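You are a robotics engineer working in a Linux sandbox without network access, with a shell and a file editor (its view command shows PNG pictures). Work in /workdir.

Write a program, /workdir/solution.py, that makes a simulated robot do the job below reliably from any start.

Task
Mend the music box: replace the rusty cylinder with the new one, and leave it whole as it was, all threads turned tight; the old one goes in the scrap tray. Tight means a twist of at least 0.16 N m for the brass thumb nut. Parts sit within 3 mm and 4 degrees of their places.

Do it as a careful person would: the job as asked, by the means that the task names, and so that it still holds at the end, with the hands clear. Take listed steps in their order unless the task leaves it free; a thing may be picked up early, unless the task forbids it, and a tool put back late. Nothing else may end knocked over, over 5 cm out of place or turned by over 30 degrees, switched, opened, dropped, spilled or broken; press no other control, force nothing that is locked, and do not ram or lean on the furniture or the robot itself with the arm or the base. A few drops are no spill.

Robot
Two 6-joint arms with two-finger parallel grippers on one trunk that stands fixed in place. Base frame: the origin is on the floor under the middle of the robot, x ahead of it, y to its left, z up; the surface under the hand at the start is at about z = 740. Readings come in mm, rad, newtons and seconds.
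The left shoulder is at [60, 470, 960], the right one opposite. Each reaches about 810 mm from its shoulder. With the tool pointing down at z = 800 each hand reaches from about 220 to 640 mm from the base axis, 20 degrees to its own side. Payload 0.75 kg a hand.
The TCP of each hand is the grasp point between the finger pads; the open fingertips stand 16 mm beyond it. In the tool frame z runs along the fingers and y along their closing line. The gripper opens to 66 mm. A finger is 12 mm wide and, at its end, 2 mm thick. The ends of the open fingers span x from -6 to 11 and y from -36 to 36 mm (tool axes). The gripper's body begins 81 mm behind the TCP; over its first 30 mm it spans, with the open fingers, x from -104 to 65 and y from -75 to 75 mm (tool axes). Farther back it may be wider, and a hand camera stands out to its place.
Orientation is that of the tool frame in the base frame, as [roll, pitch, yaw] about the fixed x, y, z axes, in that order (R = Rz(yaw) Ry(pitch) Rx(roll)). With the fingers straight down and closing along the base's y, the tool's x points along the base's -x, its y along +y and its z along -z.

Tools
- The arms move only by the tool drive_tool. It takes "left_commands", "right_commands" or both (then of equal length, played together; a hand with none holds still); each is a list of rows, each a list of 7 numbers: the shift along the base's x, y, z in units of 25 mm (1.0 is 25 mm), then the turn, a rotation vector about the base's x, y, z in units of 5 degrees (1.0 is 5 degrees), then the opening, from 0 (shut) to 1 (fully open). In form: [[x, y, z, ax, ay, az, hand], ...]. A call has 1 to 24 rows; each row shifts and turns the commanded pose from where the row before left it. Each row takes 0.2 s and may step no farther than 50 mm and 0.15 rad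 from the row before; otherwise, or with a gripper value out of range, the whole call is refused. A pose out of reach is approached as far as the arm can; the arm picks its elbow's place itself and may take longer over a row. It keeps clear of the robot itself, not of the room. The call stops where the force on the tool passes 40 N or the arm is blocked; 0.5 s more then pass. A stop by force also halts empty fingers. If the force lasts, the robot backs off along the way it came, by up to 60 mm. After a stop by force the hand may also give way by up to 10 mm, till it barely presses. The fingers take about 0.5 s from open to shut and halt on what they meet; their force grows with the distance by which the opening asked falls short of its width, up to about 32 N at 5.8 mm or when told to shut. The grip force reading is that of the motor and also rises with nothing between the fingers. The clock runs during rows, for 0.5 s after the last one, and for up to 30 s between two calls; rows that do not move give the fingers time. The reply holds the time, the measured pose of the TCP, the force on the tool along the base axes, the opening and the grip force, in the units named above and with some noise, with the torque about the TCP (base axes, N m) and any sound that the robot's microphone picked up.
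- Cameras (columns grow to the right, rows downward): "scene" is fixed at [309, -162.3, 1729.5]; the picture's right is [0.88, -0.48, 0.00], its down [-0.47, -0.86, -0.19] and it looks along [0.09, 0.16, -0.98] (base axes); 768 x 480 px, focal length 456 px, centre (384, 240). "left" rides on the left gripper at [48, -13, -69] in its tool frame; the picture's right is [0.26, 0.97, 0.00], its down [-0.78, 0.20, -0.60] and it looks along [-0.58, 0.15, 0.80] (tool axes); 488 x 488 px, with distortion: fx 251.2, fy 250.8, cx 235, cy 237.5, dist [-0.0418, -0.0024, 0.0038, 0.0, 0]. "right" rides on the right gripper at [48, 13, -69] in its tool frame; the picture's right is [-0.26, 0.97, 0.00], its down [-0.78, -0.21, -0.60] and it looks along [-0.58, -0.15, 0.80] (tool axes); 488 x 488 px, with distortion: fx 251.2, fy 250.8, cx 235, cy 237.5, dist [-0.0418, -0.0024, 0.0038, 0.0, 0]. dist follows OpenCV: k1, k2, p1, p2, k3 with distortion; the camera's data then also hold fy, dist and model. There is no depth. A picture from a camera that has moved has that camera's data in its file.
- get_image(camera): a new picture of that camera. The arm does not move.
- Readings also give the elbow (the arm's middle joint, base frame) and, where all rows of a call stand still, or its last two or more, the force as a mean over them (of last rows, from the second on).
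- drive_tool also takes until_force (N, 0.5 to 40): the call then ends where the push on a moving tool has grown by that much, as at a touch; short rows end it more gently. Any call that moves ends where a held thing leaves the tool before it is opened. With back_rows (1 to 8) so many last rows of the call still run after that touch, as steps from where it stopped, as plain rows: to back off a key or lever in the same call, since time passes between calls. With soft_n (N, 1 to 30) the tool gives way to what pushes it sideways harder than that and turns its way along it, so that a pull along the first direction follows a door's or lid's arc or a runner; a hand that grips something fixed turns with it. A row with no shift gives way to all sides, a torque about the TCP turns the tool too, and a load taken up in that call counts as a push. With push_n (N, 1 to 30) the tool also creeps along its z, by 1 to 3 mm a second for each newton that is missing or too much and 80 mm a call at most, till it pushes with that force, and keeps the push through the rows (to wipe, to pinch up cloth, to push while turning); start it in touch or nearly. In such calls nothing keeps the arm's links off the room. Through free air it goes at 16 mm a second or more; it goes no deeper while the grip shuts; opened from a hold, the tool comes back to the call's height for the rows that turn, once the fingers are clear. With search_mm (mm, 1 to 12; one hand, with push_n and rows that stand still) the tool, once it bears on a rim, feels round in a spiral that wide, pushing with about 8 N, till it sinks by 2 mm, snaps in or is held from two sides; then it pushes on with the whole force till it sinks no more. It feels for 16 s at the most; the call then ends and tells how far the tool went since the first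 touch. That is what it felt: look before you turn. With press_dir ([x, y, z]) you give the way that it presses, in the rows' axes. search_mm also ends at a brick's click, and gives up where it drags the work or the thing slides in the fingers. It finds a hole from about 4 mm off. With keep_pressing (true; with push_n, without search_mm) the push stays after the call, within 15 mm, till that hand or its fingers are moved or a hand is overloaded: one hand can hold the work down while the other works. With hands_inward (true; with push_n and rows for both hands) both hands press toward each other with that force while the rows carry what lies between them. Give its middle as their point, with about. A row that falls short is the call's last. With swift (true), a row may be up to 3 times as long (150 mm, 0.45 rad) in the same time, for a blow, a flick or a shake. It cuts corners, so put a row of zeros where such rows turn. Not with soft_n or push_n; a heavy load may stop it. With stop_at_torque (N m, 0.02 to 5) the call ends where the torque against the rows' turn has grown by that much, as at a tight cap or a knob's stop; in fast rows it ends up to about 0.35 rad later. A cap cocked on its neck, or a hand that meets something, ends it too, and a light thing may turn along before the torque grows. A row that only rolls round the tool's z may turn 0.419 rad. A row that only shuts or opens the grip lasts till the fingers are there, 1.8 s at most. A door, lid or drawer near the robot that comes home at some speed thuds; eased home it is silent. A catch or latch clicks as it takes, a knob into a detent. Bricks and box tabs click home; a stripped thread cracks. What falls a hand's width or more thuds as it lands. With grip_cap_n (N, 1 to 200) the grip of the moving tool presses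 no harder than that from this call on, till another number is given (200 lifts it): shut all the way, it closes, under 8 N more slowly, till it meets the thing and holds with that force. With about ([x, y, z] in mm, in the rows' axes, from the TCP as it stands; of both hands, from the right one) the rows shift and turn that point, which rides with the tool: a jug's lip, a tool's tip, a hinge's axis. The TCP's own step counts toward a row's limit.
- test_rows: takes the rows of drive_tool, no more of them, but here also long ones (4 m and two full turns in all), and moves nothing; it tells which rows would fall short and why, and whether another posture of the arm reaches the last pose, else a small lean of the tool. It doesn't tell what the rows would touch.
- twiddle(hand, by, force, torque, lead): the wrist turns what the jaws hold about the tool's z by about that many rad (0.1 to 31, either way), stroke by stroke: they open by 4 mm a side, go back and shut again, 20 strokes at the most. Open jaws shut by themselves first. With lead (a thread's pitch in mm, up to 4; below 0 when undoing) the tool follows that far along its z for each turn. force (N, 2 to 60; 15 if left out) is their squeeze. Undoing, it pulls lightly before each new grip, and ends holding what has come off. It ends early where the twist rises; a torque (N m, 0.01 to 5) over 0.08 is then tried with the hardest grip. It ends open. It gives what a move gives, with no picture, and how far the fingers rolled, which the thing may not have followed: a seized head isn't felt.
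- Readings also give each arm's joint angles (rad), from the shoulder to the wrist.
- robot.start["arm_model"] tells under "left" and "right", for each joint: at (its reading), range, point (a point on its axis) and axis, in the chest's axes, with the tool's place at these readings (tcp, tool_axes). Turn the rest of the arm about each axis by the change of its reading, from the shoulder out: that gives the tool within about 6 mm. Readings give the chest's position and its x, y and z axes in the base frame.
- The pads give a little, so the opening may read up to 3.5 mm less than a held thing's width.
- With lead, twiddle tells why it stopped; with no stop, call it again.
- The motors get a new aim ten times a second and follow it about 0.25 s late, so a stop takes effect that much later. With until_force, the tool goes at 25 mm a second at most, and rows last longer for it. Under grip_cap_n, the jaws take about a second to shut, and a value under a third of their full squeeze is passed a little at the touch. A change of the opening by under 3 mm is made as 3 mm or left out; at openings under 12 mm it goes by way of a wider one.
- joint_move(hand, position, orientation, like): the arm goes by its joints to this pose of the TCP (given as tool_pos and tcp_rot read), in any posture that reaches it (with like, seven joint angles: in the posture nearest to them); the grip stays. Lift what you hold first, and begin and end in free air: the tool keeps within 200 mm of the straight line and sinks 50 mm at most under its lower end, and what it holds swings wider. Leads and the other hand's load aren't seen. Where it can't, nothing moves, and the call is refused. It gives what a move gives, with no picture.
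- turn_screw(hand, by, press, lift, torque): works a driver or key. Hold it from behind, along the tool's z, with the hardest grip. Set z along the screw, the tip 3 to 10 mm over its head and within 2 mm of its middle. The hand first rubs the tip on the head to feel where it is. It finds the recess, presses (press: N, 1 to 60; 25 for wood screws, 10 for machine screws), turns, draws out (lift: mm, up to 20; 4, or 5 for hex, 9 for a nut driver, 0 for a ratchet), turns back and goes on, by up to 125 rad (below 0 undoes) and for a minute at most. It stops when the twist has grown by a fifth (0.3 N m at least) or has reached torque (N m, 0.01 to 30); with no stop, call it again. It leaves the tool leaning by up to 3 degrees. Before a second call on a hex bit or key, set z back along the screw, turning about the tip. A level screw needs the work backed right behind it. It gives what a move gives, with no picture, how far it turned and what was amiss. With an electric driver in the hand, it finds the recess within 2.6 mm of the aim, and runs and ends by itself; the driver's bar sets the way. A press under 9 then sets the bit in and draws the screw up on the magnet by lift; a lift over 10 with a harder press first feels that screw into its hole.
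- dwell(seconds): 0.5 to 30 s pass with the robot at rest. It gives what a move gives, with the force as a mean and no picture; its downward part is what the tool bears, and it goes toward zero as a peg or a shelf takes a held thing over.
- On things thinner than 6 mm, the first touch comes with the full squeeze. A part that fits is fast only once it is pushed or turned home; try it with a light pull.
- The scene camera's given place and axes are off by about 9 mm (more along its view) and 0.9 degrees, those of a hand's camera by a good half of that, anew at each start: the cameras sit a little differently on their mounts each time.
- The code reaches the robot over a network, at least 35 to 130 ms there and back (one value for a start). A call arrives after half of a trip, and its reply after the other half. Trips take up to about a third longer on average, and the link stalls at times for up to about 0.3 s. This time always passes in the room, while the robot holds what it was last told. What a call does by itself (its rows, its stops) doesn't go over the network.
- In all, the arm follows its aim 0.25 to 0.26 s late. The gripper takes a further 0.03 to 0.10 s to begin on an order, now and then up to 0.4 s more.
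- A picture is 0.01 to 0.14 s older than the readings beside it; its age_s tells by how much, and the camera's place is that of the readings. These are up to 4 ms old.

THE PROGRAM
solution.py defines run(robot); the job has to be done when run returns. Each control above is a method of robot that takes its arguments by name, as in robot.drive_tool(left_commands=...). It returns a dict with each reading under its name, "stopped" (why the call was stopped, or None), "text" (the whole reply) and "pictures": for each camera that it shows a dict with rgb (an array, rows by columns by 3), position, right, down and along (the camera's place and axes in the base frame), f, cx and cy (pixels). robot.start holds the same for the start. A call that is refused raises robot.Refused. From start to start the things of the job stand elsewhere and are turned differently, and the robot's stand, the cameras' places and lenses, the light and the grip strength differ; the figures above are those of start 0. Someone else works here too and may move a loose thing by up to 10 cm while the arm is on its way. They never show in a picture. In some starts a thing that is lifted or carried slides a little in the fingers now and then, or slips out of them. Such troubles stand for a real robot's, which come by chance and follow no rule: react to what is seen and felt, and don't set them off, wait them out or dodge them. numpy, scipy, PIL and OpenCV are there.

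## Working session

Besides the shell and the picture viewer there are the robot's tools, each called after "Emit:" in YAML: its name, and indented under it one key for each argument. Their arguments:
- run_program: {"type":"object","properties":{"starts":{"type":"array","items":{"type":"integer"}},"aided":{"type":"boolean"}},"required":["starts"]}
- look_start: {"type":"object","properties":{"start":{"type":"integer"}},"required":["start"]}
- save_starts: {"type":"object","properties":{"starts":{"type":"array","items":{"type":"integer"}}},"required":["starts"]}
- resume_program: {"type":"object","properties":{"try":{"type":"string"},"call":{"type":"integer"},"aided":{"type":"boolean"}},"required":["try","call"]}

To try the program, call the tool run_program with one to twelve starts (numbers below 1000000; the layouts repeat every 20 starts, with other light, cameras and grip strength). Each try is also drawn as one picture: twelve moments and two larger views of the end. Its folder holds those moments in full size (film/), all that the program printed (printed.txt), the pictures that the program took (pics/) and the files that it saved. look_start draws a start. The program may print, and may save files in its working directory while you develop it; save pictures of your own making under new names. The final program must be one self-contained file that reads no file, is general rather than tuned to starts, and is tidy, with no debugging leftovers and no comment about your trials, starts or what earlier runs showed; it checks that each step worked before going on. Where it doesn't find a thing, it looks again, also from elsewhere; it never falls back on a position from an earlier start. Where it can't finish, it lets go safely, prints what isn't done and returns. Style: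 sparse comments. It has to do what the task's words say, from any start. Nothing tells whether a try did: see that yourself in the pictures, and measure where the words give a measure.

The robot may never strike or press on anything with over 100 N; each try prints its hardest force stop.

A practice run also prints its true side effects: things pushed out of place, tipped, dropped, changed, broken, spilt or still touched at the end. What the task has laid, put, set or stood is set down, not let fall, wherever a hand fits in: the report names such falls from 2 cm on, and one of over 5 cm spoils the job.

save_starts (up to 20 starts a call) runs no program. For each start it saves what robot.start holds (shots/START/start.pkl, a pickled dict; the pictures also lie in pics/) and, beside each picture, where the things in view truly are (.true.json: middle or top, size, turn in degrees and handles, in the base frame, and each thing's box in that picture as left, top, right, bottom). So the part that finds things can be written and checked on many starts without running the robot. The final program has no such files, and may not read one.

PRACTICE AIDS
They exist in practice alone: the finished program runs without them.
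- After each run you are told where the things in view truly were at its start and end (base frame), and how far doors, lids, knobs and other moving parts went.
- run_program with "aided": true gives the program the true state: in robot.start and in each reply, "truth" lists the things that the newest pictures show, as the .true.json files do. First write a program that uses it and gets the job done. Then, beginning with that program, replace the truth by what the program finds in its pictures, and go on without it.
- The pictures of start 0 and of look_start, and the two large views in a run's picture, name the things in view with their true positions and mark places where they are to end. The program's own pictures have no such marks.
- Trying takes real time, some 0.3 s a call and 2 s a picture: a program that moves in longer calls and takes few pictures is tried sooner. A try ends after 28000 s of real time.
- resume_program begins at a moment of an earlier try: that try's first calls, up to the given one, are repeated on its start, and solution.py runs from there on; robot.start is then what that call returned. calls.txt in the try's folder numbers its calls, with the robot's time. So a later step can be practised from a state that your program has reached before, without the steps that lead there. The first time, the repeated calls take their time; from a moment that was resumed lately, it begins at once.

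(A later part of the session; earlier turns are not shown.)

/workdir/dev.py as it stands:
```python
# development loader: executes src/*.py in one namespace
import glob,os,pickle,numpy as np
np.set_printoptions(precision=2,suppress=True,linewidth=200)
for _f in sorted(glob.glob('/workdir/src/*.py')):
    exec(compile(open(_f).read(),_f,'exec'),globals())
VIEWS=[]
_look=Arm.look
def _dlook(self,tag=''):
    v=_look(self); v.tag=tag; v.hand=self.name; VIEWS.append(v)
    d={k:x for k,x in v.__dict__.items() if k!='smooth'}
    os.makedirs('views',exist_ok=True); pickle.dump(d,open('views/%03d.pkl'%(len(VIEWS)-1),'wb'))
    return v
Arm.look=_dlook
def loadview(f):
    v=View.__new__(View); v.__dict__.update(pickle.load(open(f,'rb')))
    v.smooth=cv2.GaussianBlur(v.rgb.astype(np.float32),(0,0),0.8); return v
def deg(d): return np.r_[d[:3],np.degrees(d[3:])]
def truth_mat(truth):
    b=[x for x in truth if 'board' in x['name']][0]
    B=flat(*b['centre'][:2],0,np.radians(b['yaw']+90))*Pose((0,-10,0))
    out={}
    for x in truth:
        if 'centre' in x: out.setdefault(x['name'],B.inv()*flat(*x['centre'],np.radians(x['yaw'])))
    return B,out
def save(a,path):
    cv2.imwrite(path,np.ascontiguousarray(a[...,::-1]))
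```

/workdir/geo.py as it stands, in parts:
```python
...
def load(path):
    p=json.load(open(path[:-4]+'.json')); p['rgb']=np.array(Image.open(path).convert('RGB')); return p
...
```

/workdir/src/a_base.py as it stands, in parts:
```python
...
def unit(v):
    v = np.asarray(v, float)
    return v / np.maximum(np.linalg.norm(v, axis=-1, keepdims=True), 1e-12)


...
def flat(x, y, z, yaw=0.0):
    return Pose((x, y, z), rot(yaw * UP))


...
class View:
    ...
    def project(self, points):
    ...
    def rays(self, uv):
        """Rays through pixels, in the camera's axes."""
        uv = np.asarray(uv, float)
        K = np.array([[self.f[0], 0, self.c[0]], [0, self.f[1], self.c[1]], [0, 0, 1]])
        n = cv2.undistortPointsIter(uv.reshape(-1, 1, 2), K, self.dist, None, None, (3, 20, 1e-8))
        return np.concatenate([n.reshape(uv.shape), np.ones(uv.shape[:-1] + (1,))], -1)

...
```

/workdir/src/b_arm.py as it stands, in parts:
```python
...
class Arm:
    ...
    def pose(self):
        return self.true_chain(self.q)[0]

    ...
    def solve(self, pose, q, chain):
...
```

View /workdir/v/m1.png

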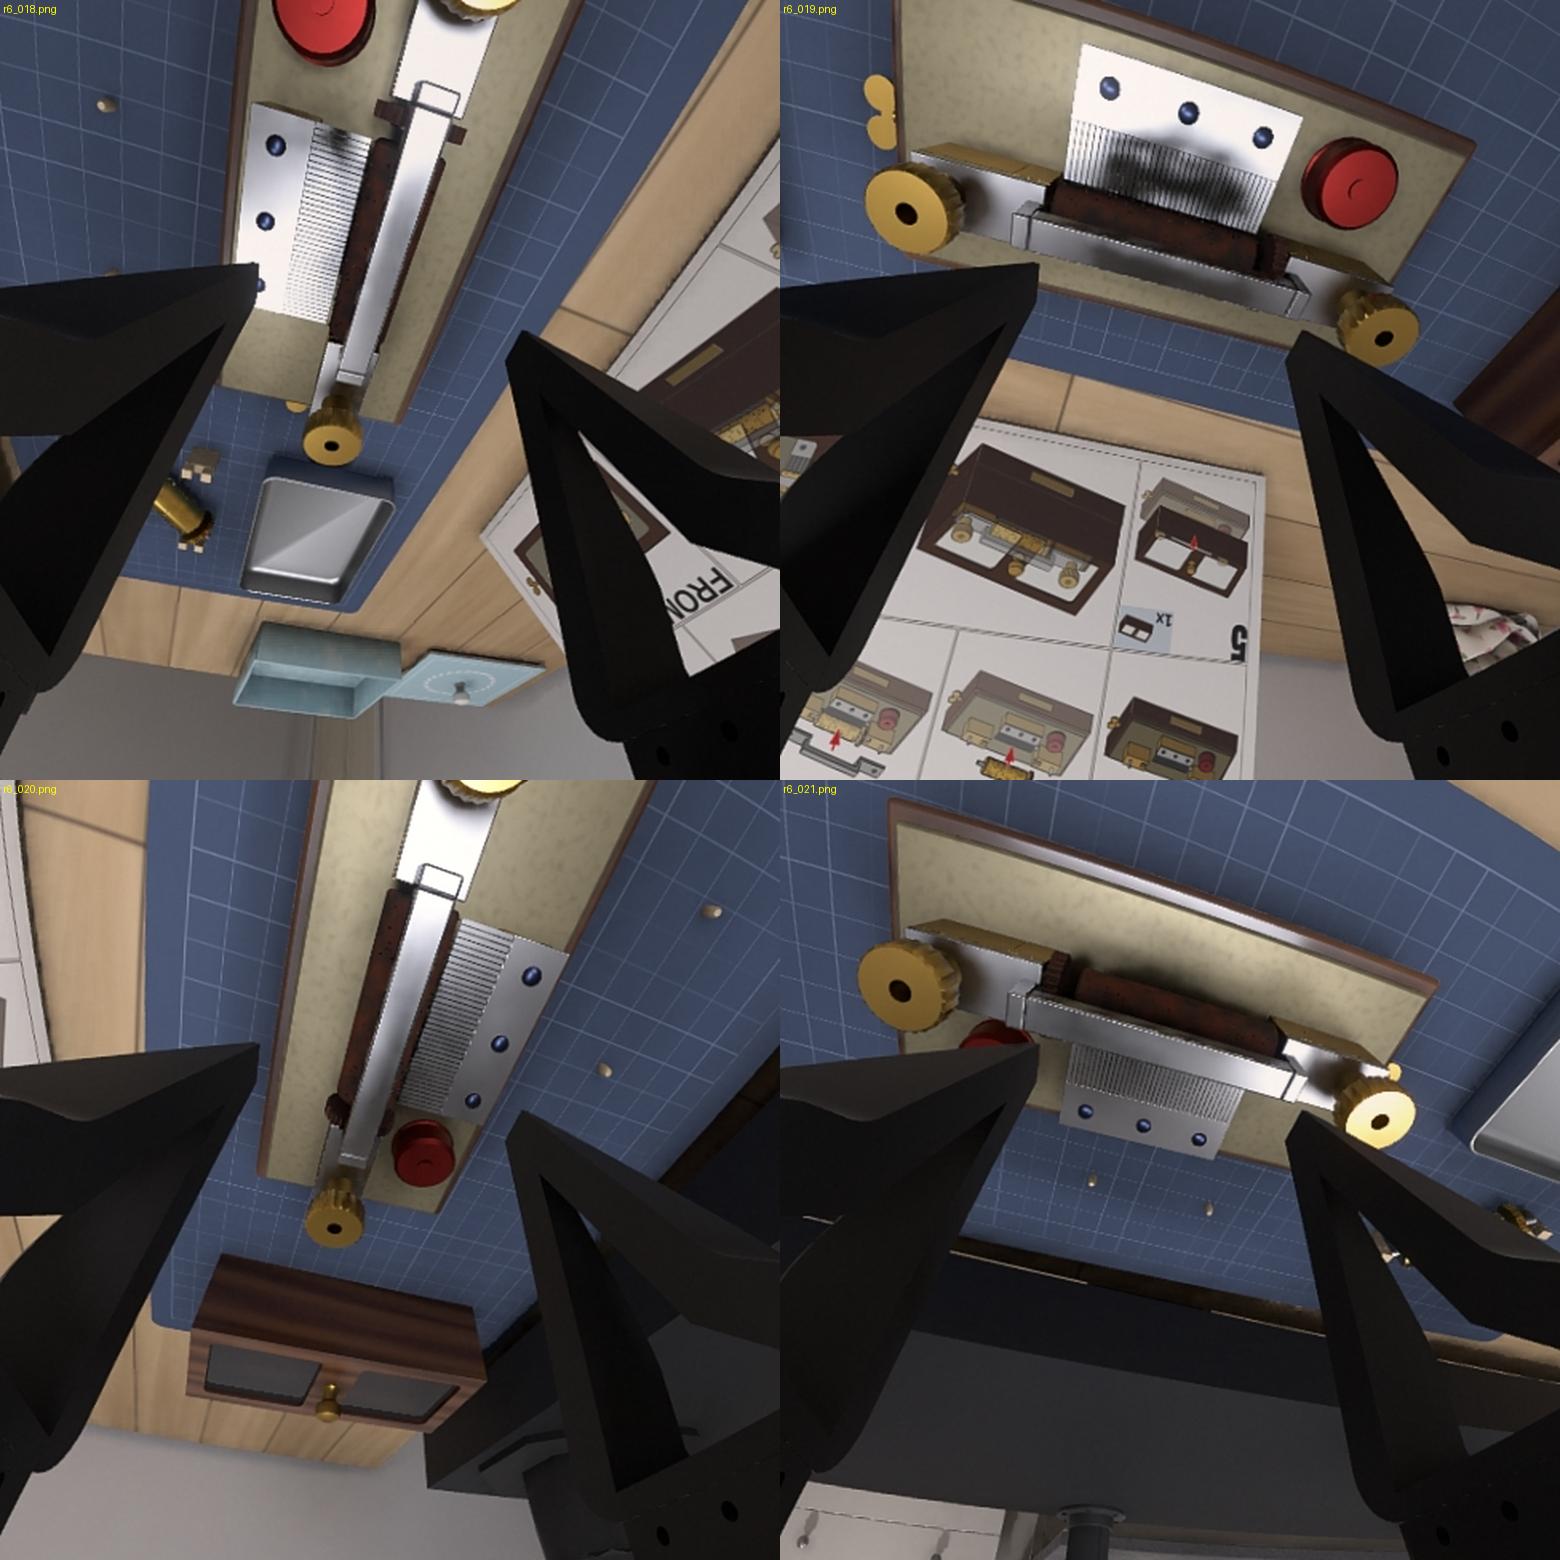

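View /workdir/v/m2.png

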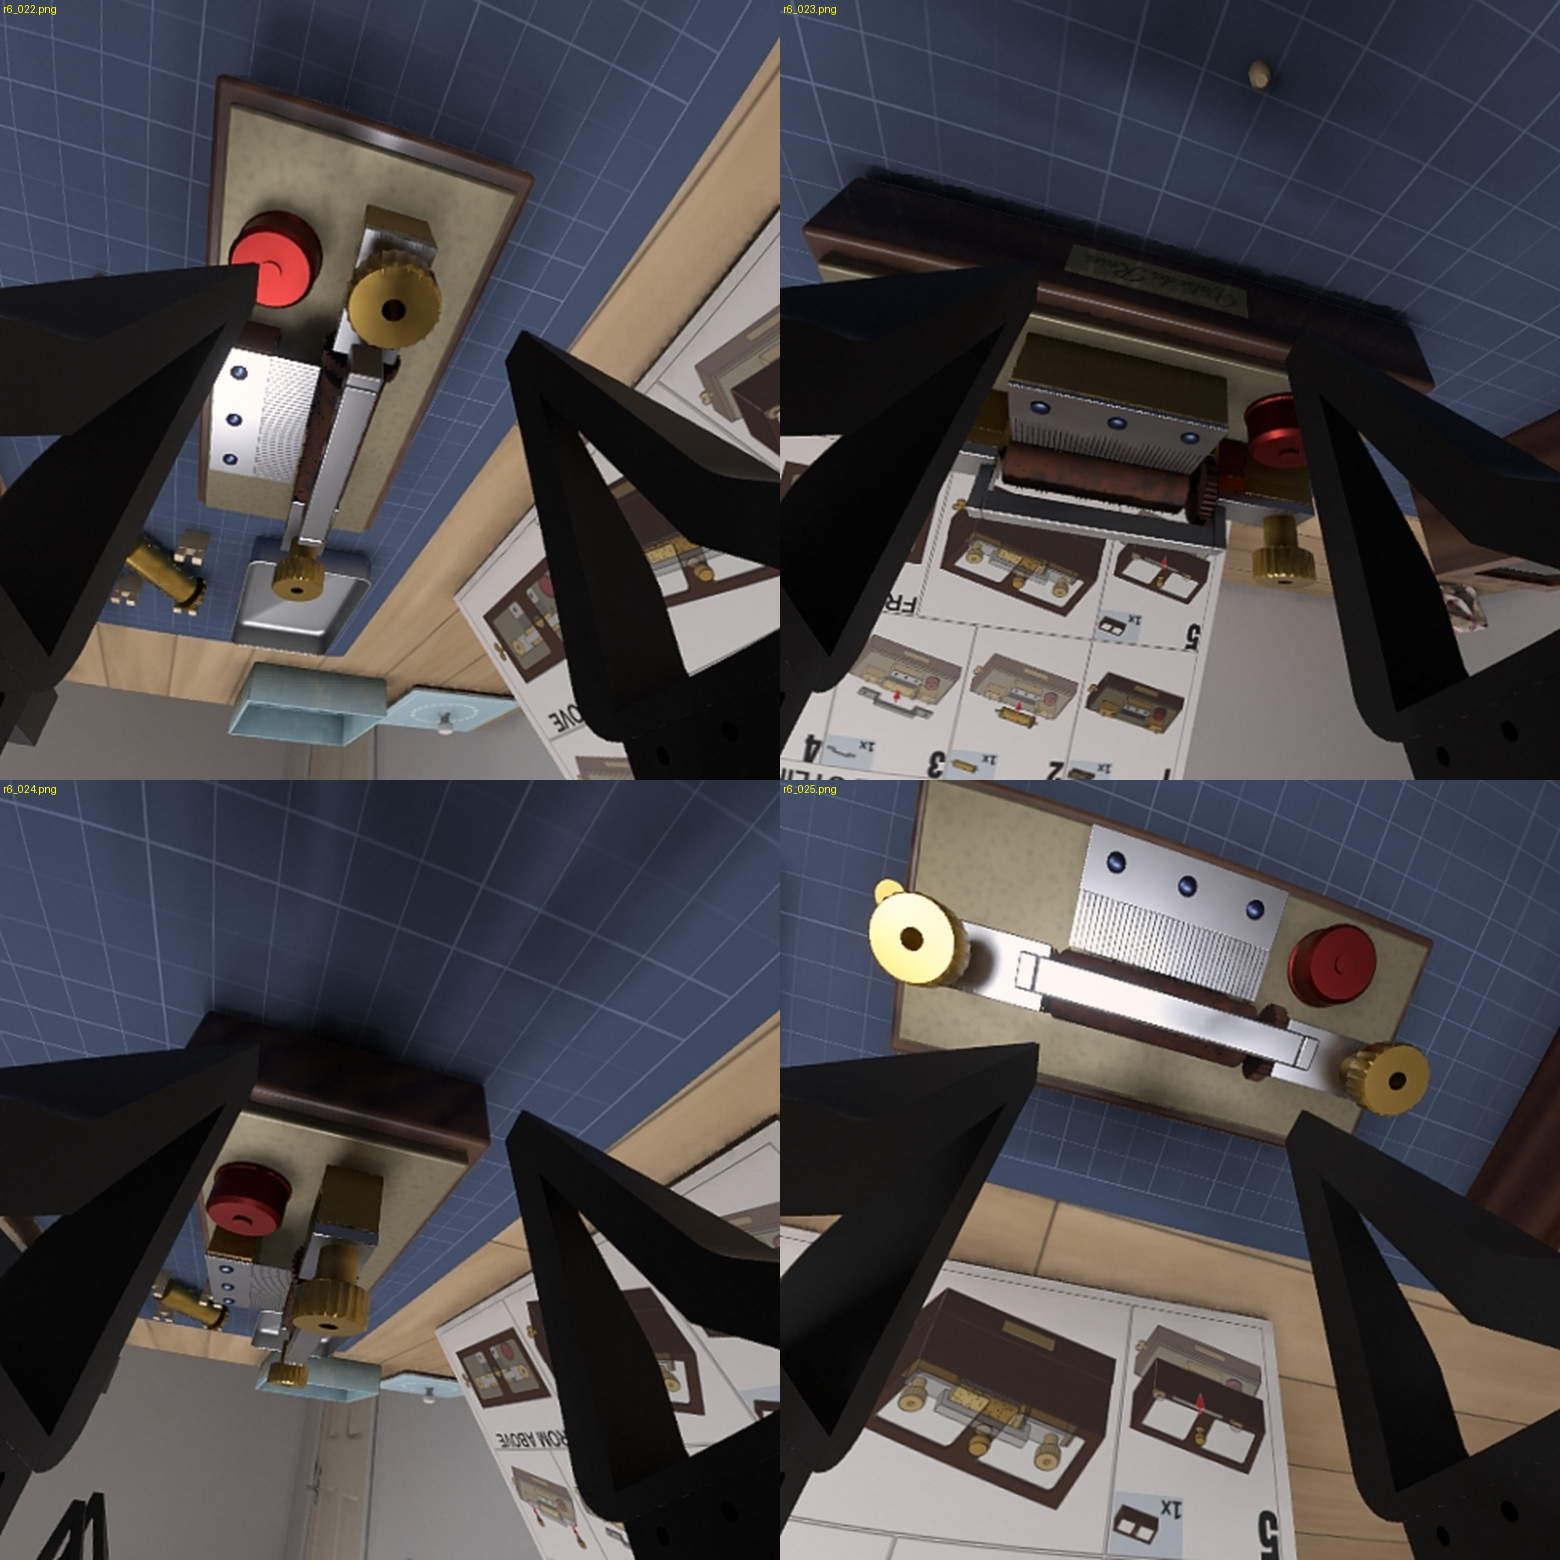

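View /workdir/v/m3.png

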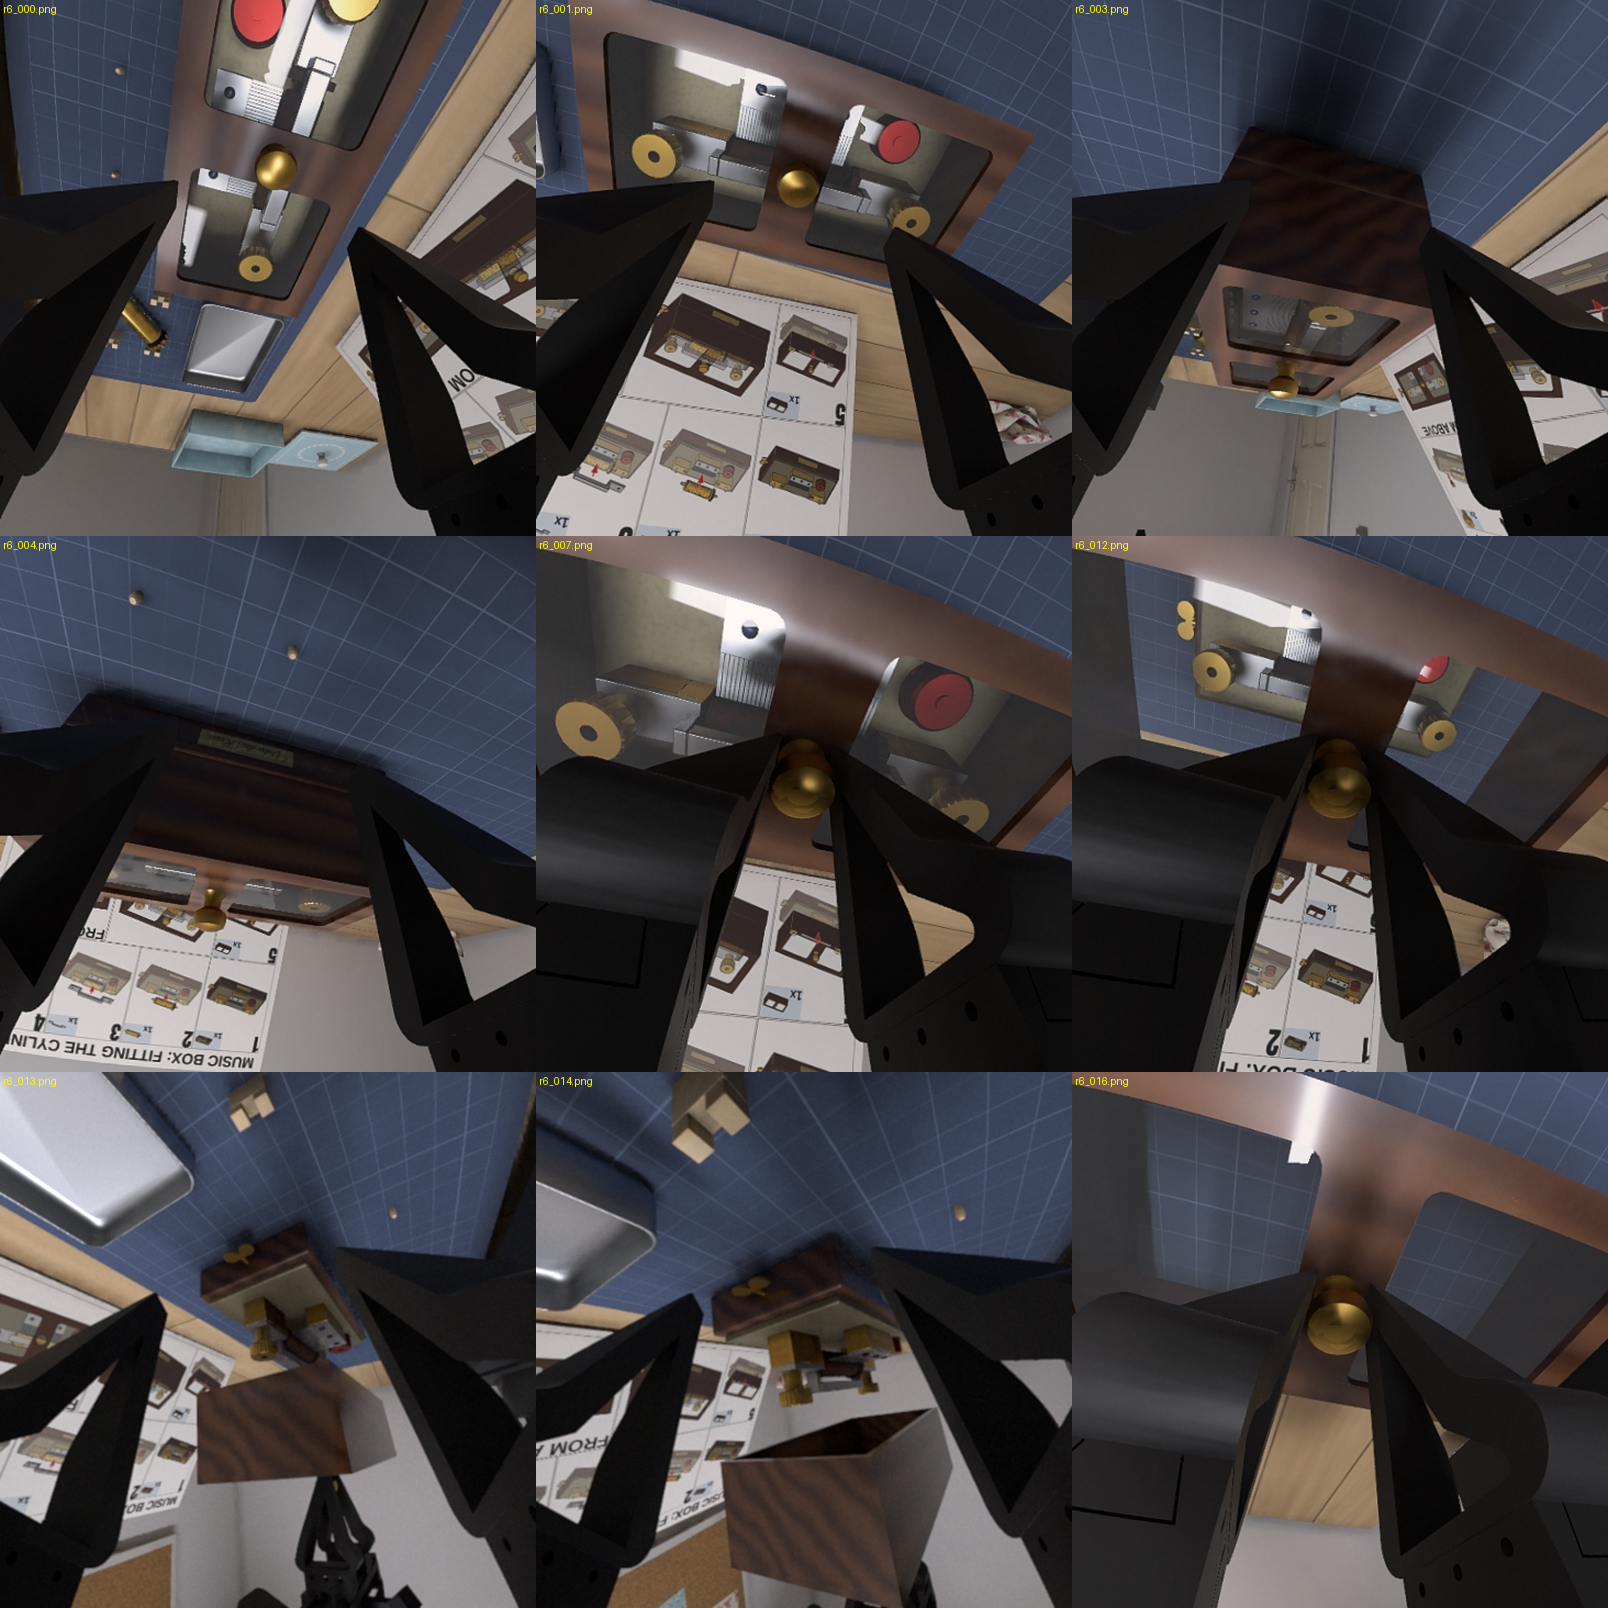

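```bash
cd /workdir
cat > meas.py <<'E'
from dev import *
import json
def truth_of(start):
    t={}
    for f in glob.glob(f'/workdir/shots/{start}/**/*.true.json',recursive=True):
        j=json.load(open(f)); 
        for x in (j['things'] if isinstance(j,dict) else j): t.setdefault(x['name']+str(np.round(x.get('centre',0))),x)
    return list(t.values())
def ortho(v,F,z,xr,yr,s=4,grid=10,plane='xy'):
    xs=np.arange(xr[0],xr[1],1/s); ys=np.arange(yr[1],yr[0],-1/s)
    X,Y=np.meshgrid(xs,ys); Z=np.full_like(X,z)
    P={'xy':np.dstack([X,Y,Z]),'xz':np.dstack([X,Z,Y]),'yz':np.dstack([Z,X,Y])}[plane]
    uv=v.project(F(P)).astype(np.float32)
    im=cv2.remap(v.rgb,uv[...,0],uv[...,1],cv2.INTER_CUBIC)
    im=(255*(im/255.)**0.7).astype(np.uint8)
    for x in range(int(np.ceil(xr[0]/grid))*grid,int(xr[1]),grid):
        u=int((x-xr[0])*s); im[::6,u]=(0,255,0); cv2.putText(im,str(x),(u+1,10),0,0.33,(255,255,0))
    for y in range(int(np.ceil(yr[0]/grid))*grid+grid,int(yr[1]),grid):
        w=int((yr[1]-y)*s); im[w,::6]=(0,255,0); cv2.putText(im,str(y),(0,w-1),0,0.33,(255,255,0))
    return im
def tri(obs):
    A=np.zeros((3,3));b=np.zeros(3);L=[]
    for v,uv in obs:
        d=unit(v.rays(np.array([uv],float))[0]@v.pose.R.T); M=np.eye(3)-np.outer(d,d); A+=M;b+=M@v.pose.p;L.append((M,v.pose.p))
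    p=np.linalg.solve(A,b); return p,[np.linalg.norm(M@(p-c)) for M,c in L]
E
python3 - <<'E'
from meas import *
for x in truth_of(5): print({k:v for k,v in x.items() if k!='box'})
E
```

```text
{'name': 'walnut music box case', 'centre': [395.0, 128.0, 788.0], 'size': [261.0, 120.0, 85.0], 'yaw': -85.0, 'tilt': 0, 'foot_top_z': [746.0, 831.0]}
{'name': 'new cylinder', 'centre': [319.0, -145.0, 760.0], 'size': [118.0, 31.0, 31.0], 'yaw': 133.0, 'tilt': 4, 'foot_top_z': [742.0, 779.0]}
{'name': 'steel bridge', 'centre': [406.0, 139.0, 830.0], 'size': [188.0, 24.0, 24.0], 'yaw': -85.0, 'tilt': 0, 'foot_top_z': [818.0, 842.0]}
{'name': 'glazed cover', 'centre': [394.0, 138.0, 832.0], 'size': [238.0, 118.0, 94.0], 'yaw': -85.0, 'tilt': 0, 'foot_top_z': [785.0, 879.0]}
{'name': 'brass thumb nut', 'centre': [400.0, 221.0, 836.0], 'size': [26.0, 26.0, 27.0], 'yaw': -85.0, 'tilt': 0, 'foot_top_z': [823.0, 850.0]}
{'name': 'brass thumb nut', 'centre': [413.0, 58.0, 836.0], 'size': [26.0, 26.0, 27.0], 'yaw': -85.0, 'tilt': 0, 'foot_top_z': [823.0, 850.0]}
{'name': 'rusty cylinder', 'centre': [406.0, 139.0, 815.0], 'size': [118.0, 31.0, 31.0], 'yaw': -85.0, 'tilt': 0, 'foot_top_z': [799.0, 830.0]}
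{'name': 'scrap tray', 'top': [449.0, -162.0, 750.0], 'size': [184.0, 104.0], 'yaw': -88.0}
{'name': 'scrap tray', 'centre': [449.0, -162.0, 759.0], 'size': [190.0, 110.0, 26.0], 'yaw': -88.0, 'tilt': 0, 'foot_top_z': [746.0, 772.0]}
{'name': 'blue craft board', 'centre': [353.0, 96.0, 755.0], 'size': [860.0, 360.0, 31.0], 'yaw': -88.0, 'tilt': 0, 'foot_top_z': [740.0, 771.0]}
{'name': 'music box leaflet', 'centre': [692.0, 96.0, 873.0], 'size': [420.0, 193.0, 265.0], 'yaw': -86.0, 'tilt': 0, 'foot_top_z': [740.0, 1005.0]}
```

```bash
cd /workdir; python3 - <<'E'
from meas import *
V={i:loadview('runs/006_start5/views/%03d.pkl'%i) for i in range(26)}
F=flat(42.44,50.54,0,-1.5184)
ims=[ortho(V[i],F,791,(-135,135),(-75,75),3) for i in (18,19,20,21,22,25)]
save(np.vstack([np.hstack(ims[i:i+2]) for i in (0,2,4)]),'v/o1.png')
E
```

```text
(no output)
```

View /workdir/v/o1.png

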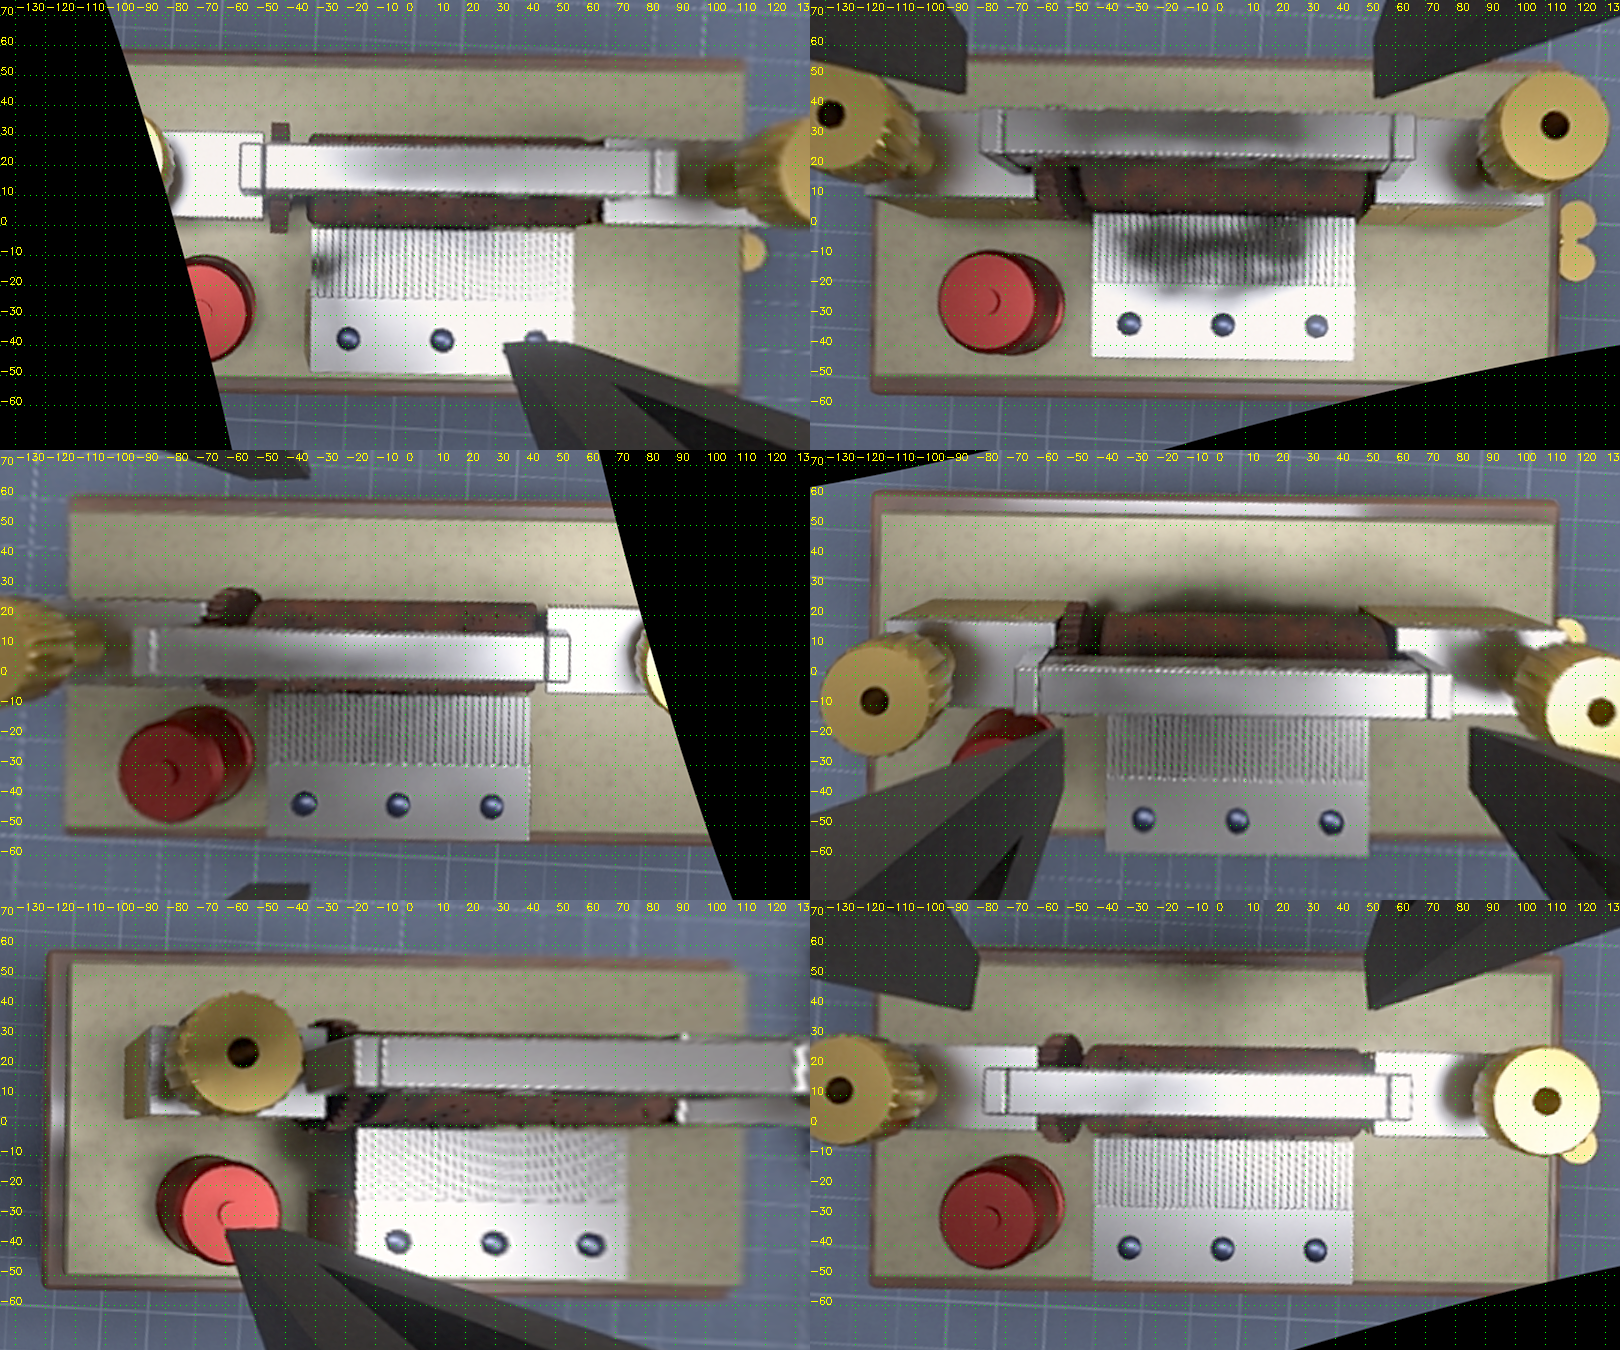

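```bash
cd /workdir; cat > t_mask.py <<'E'
from meas import *
HULL=[(-2.5,-0.3,16.5),(9.5,-0.3,16.5),(-2.5,3.5,16.5),(9.5,3.5,16.5),(-11,-0.3,-20),(13,-0.3,-5),(13.5,11,-5),(-16,-0.3,-50),(22,-0.3,-50),(20,34,-45),(-12,34,-45)]
LINK=[(-14,3,-28),(25,3,-28),(25,45,-28),(-14,45,-28),(-14,3,-55),(28,3,-55),(28,60,-55)]
def mask(v):
    m=np.zeros(v.rgb.shape[:2],np.uint8)
    for side in (1,-1):
        for H in (HULL,LINK):
            P=(np.array(H,float)+[0,v.opening/2,0])*[1,side,1]
            P=(P[:,None]+(P[None]-P[:,None])*0.5).reshape(-1,3)
            cv2.fillConvexPoly(m,cv2.convexHull(v.project(v.tool(P)).astype(np.int32)),1)
    return m
ims=[]
for i in (19,6,7,14,16,13):
    v=loadview('runs/006_start5/views/%03d.pkl'%i); m=mask(v)
    im=(255*(v.rgb/255.)**0.5).astype(np.uint8); im[cv2.morphologyEx(m,cv2.MORPH_GRADIENT,np.ones((2,2)))>0]=(0,255,0); ims.append(im)
save(np.vstack([np.hstack(ims[:3]),np.hstack(ims[3:])]),'v/o1.png')
E
python3 t_mask.py
```

```text
(no output)
```

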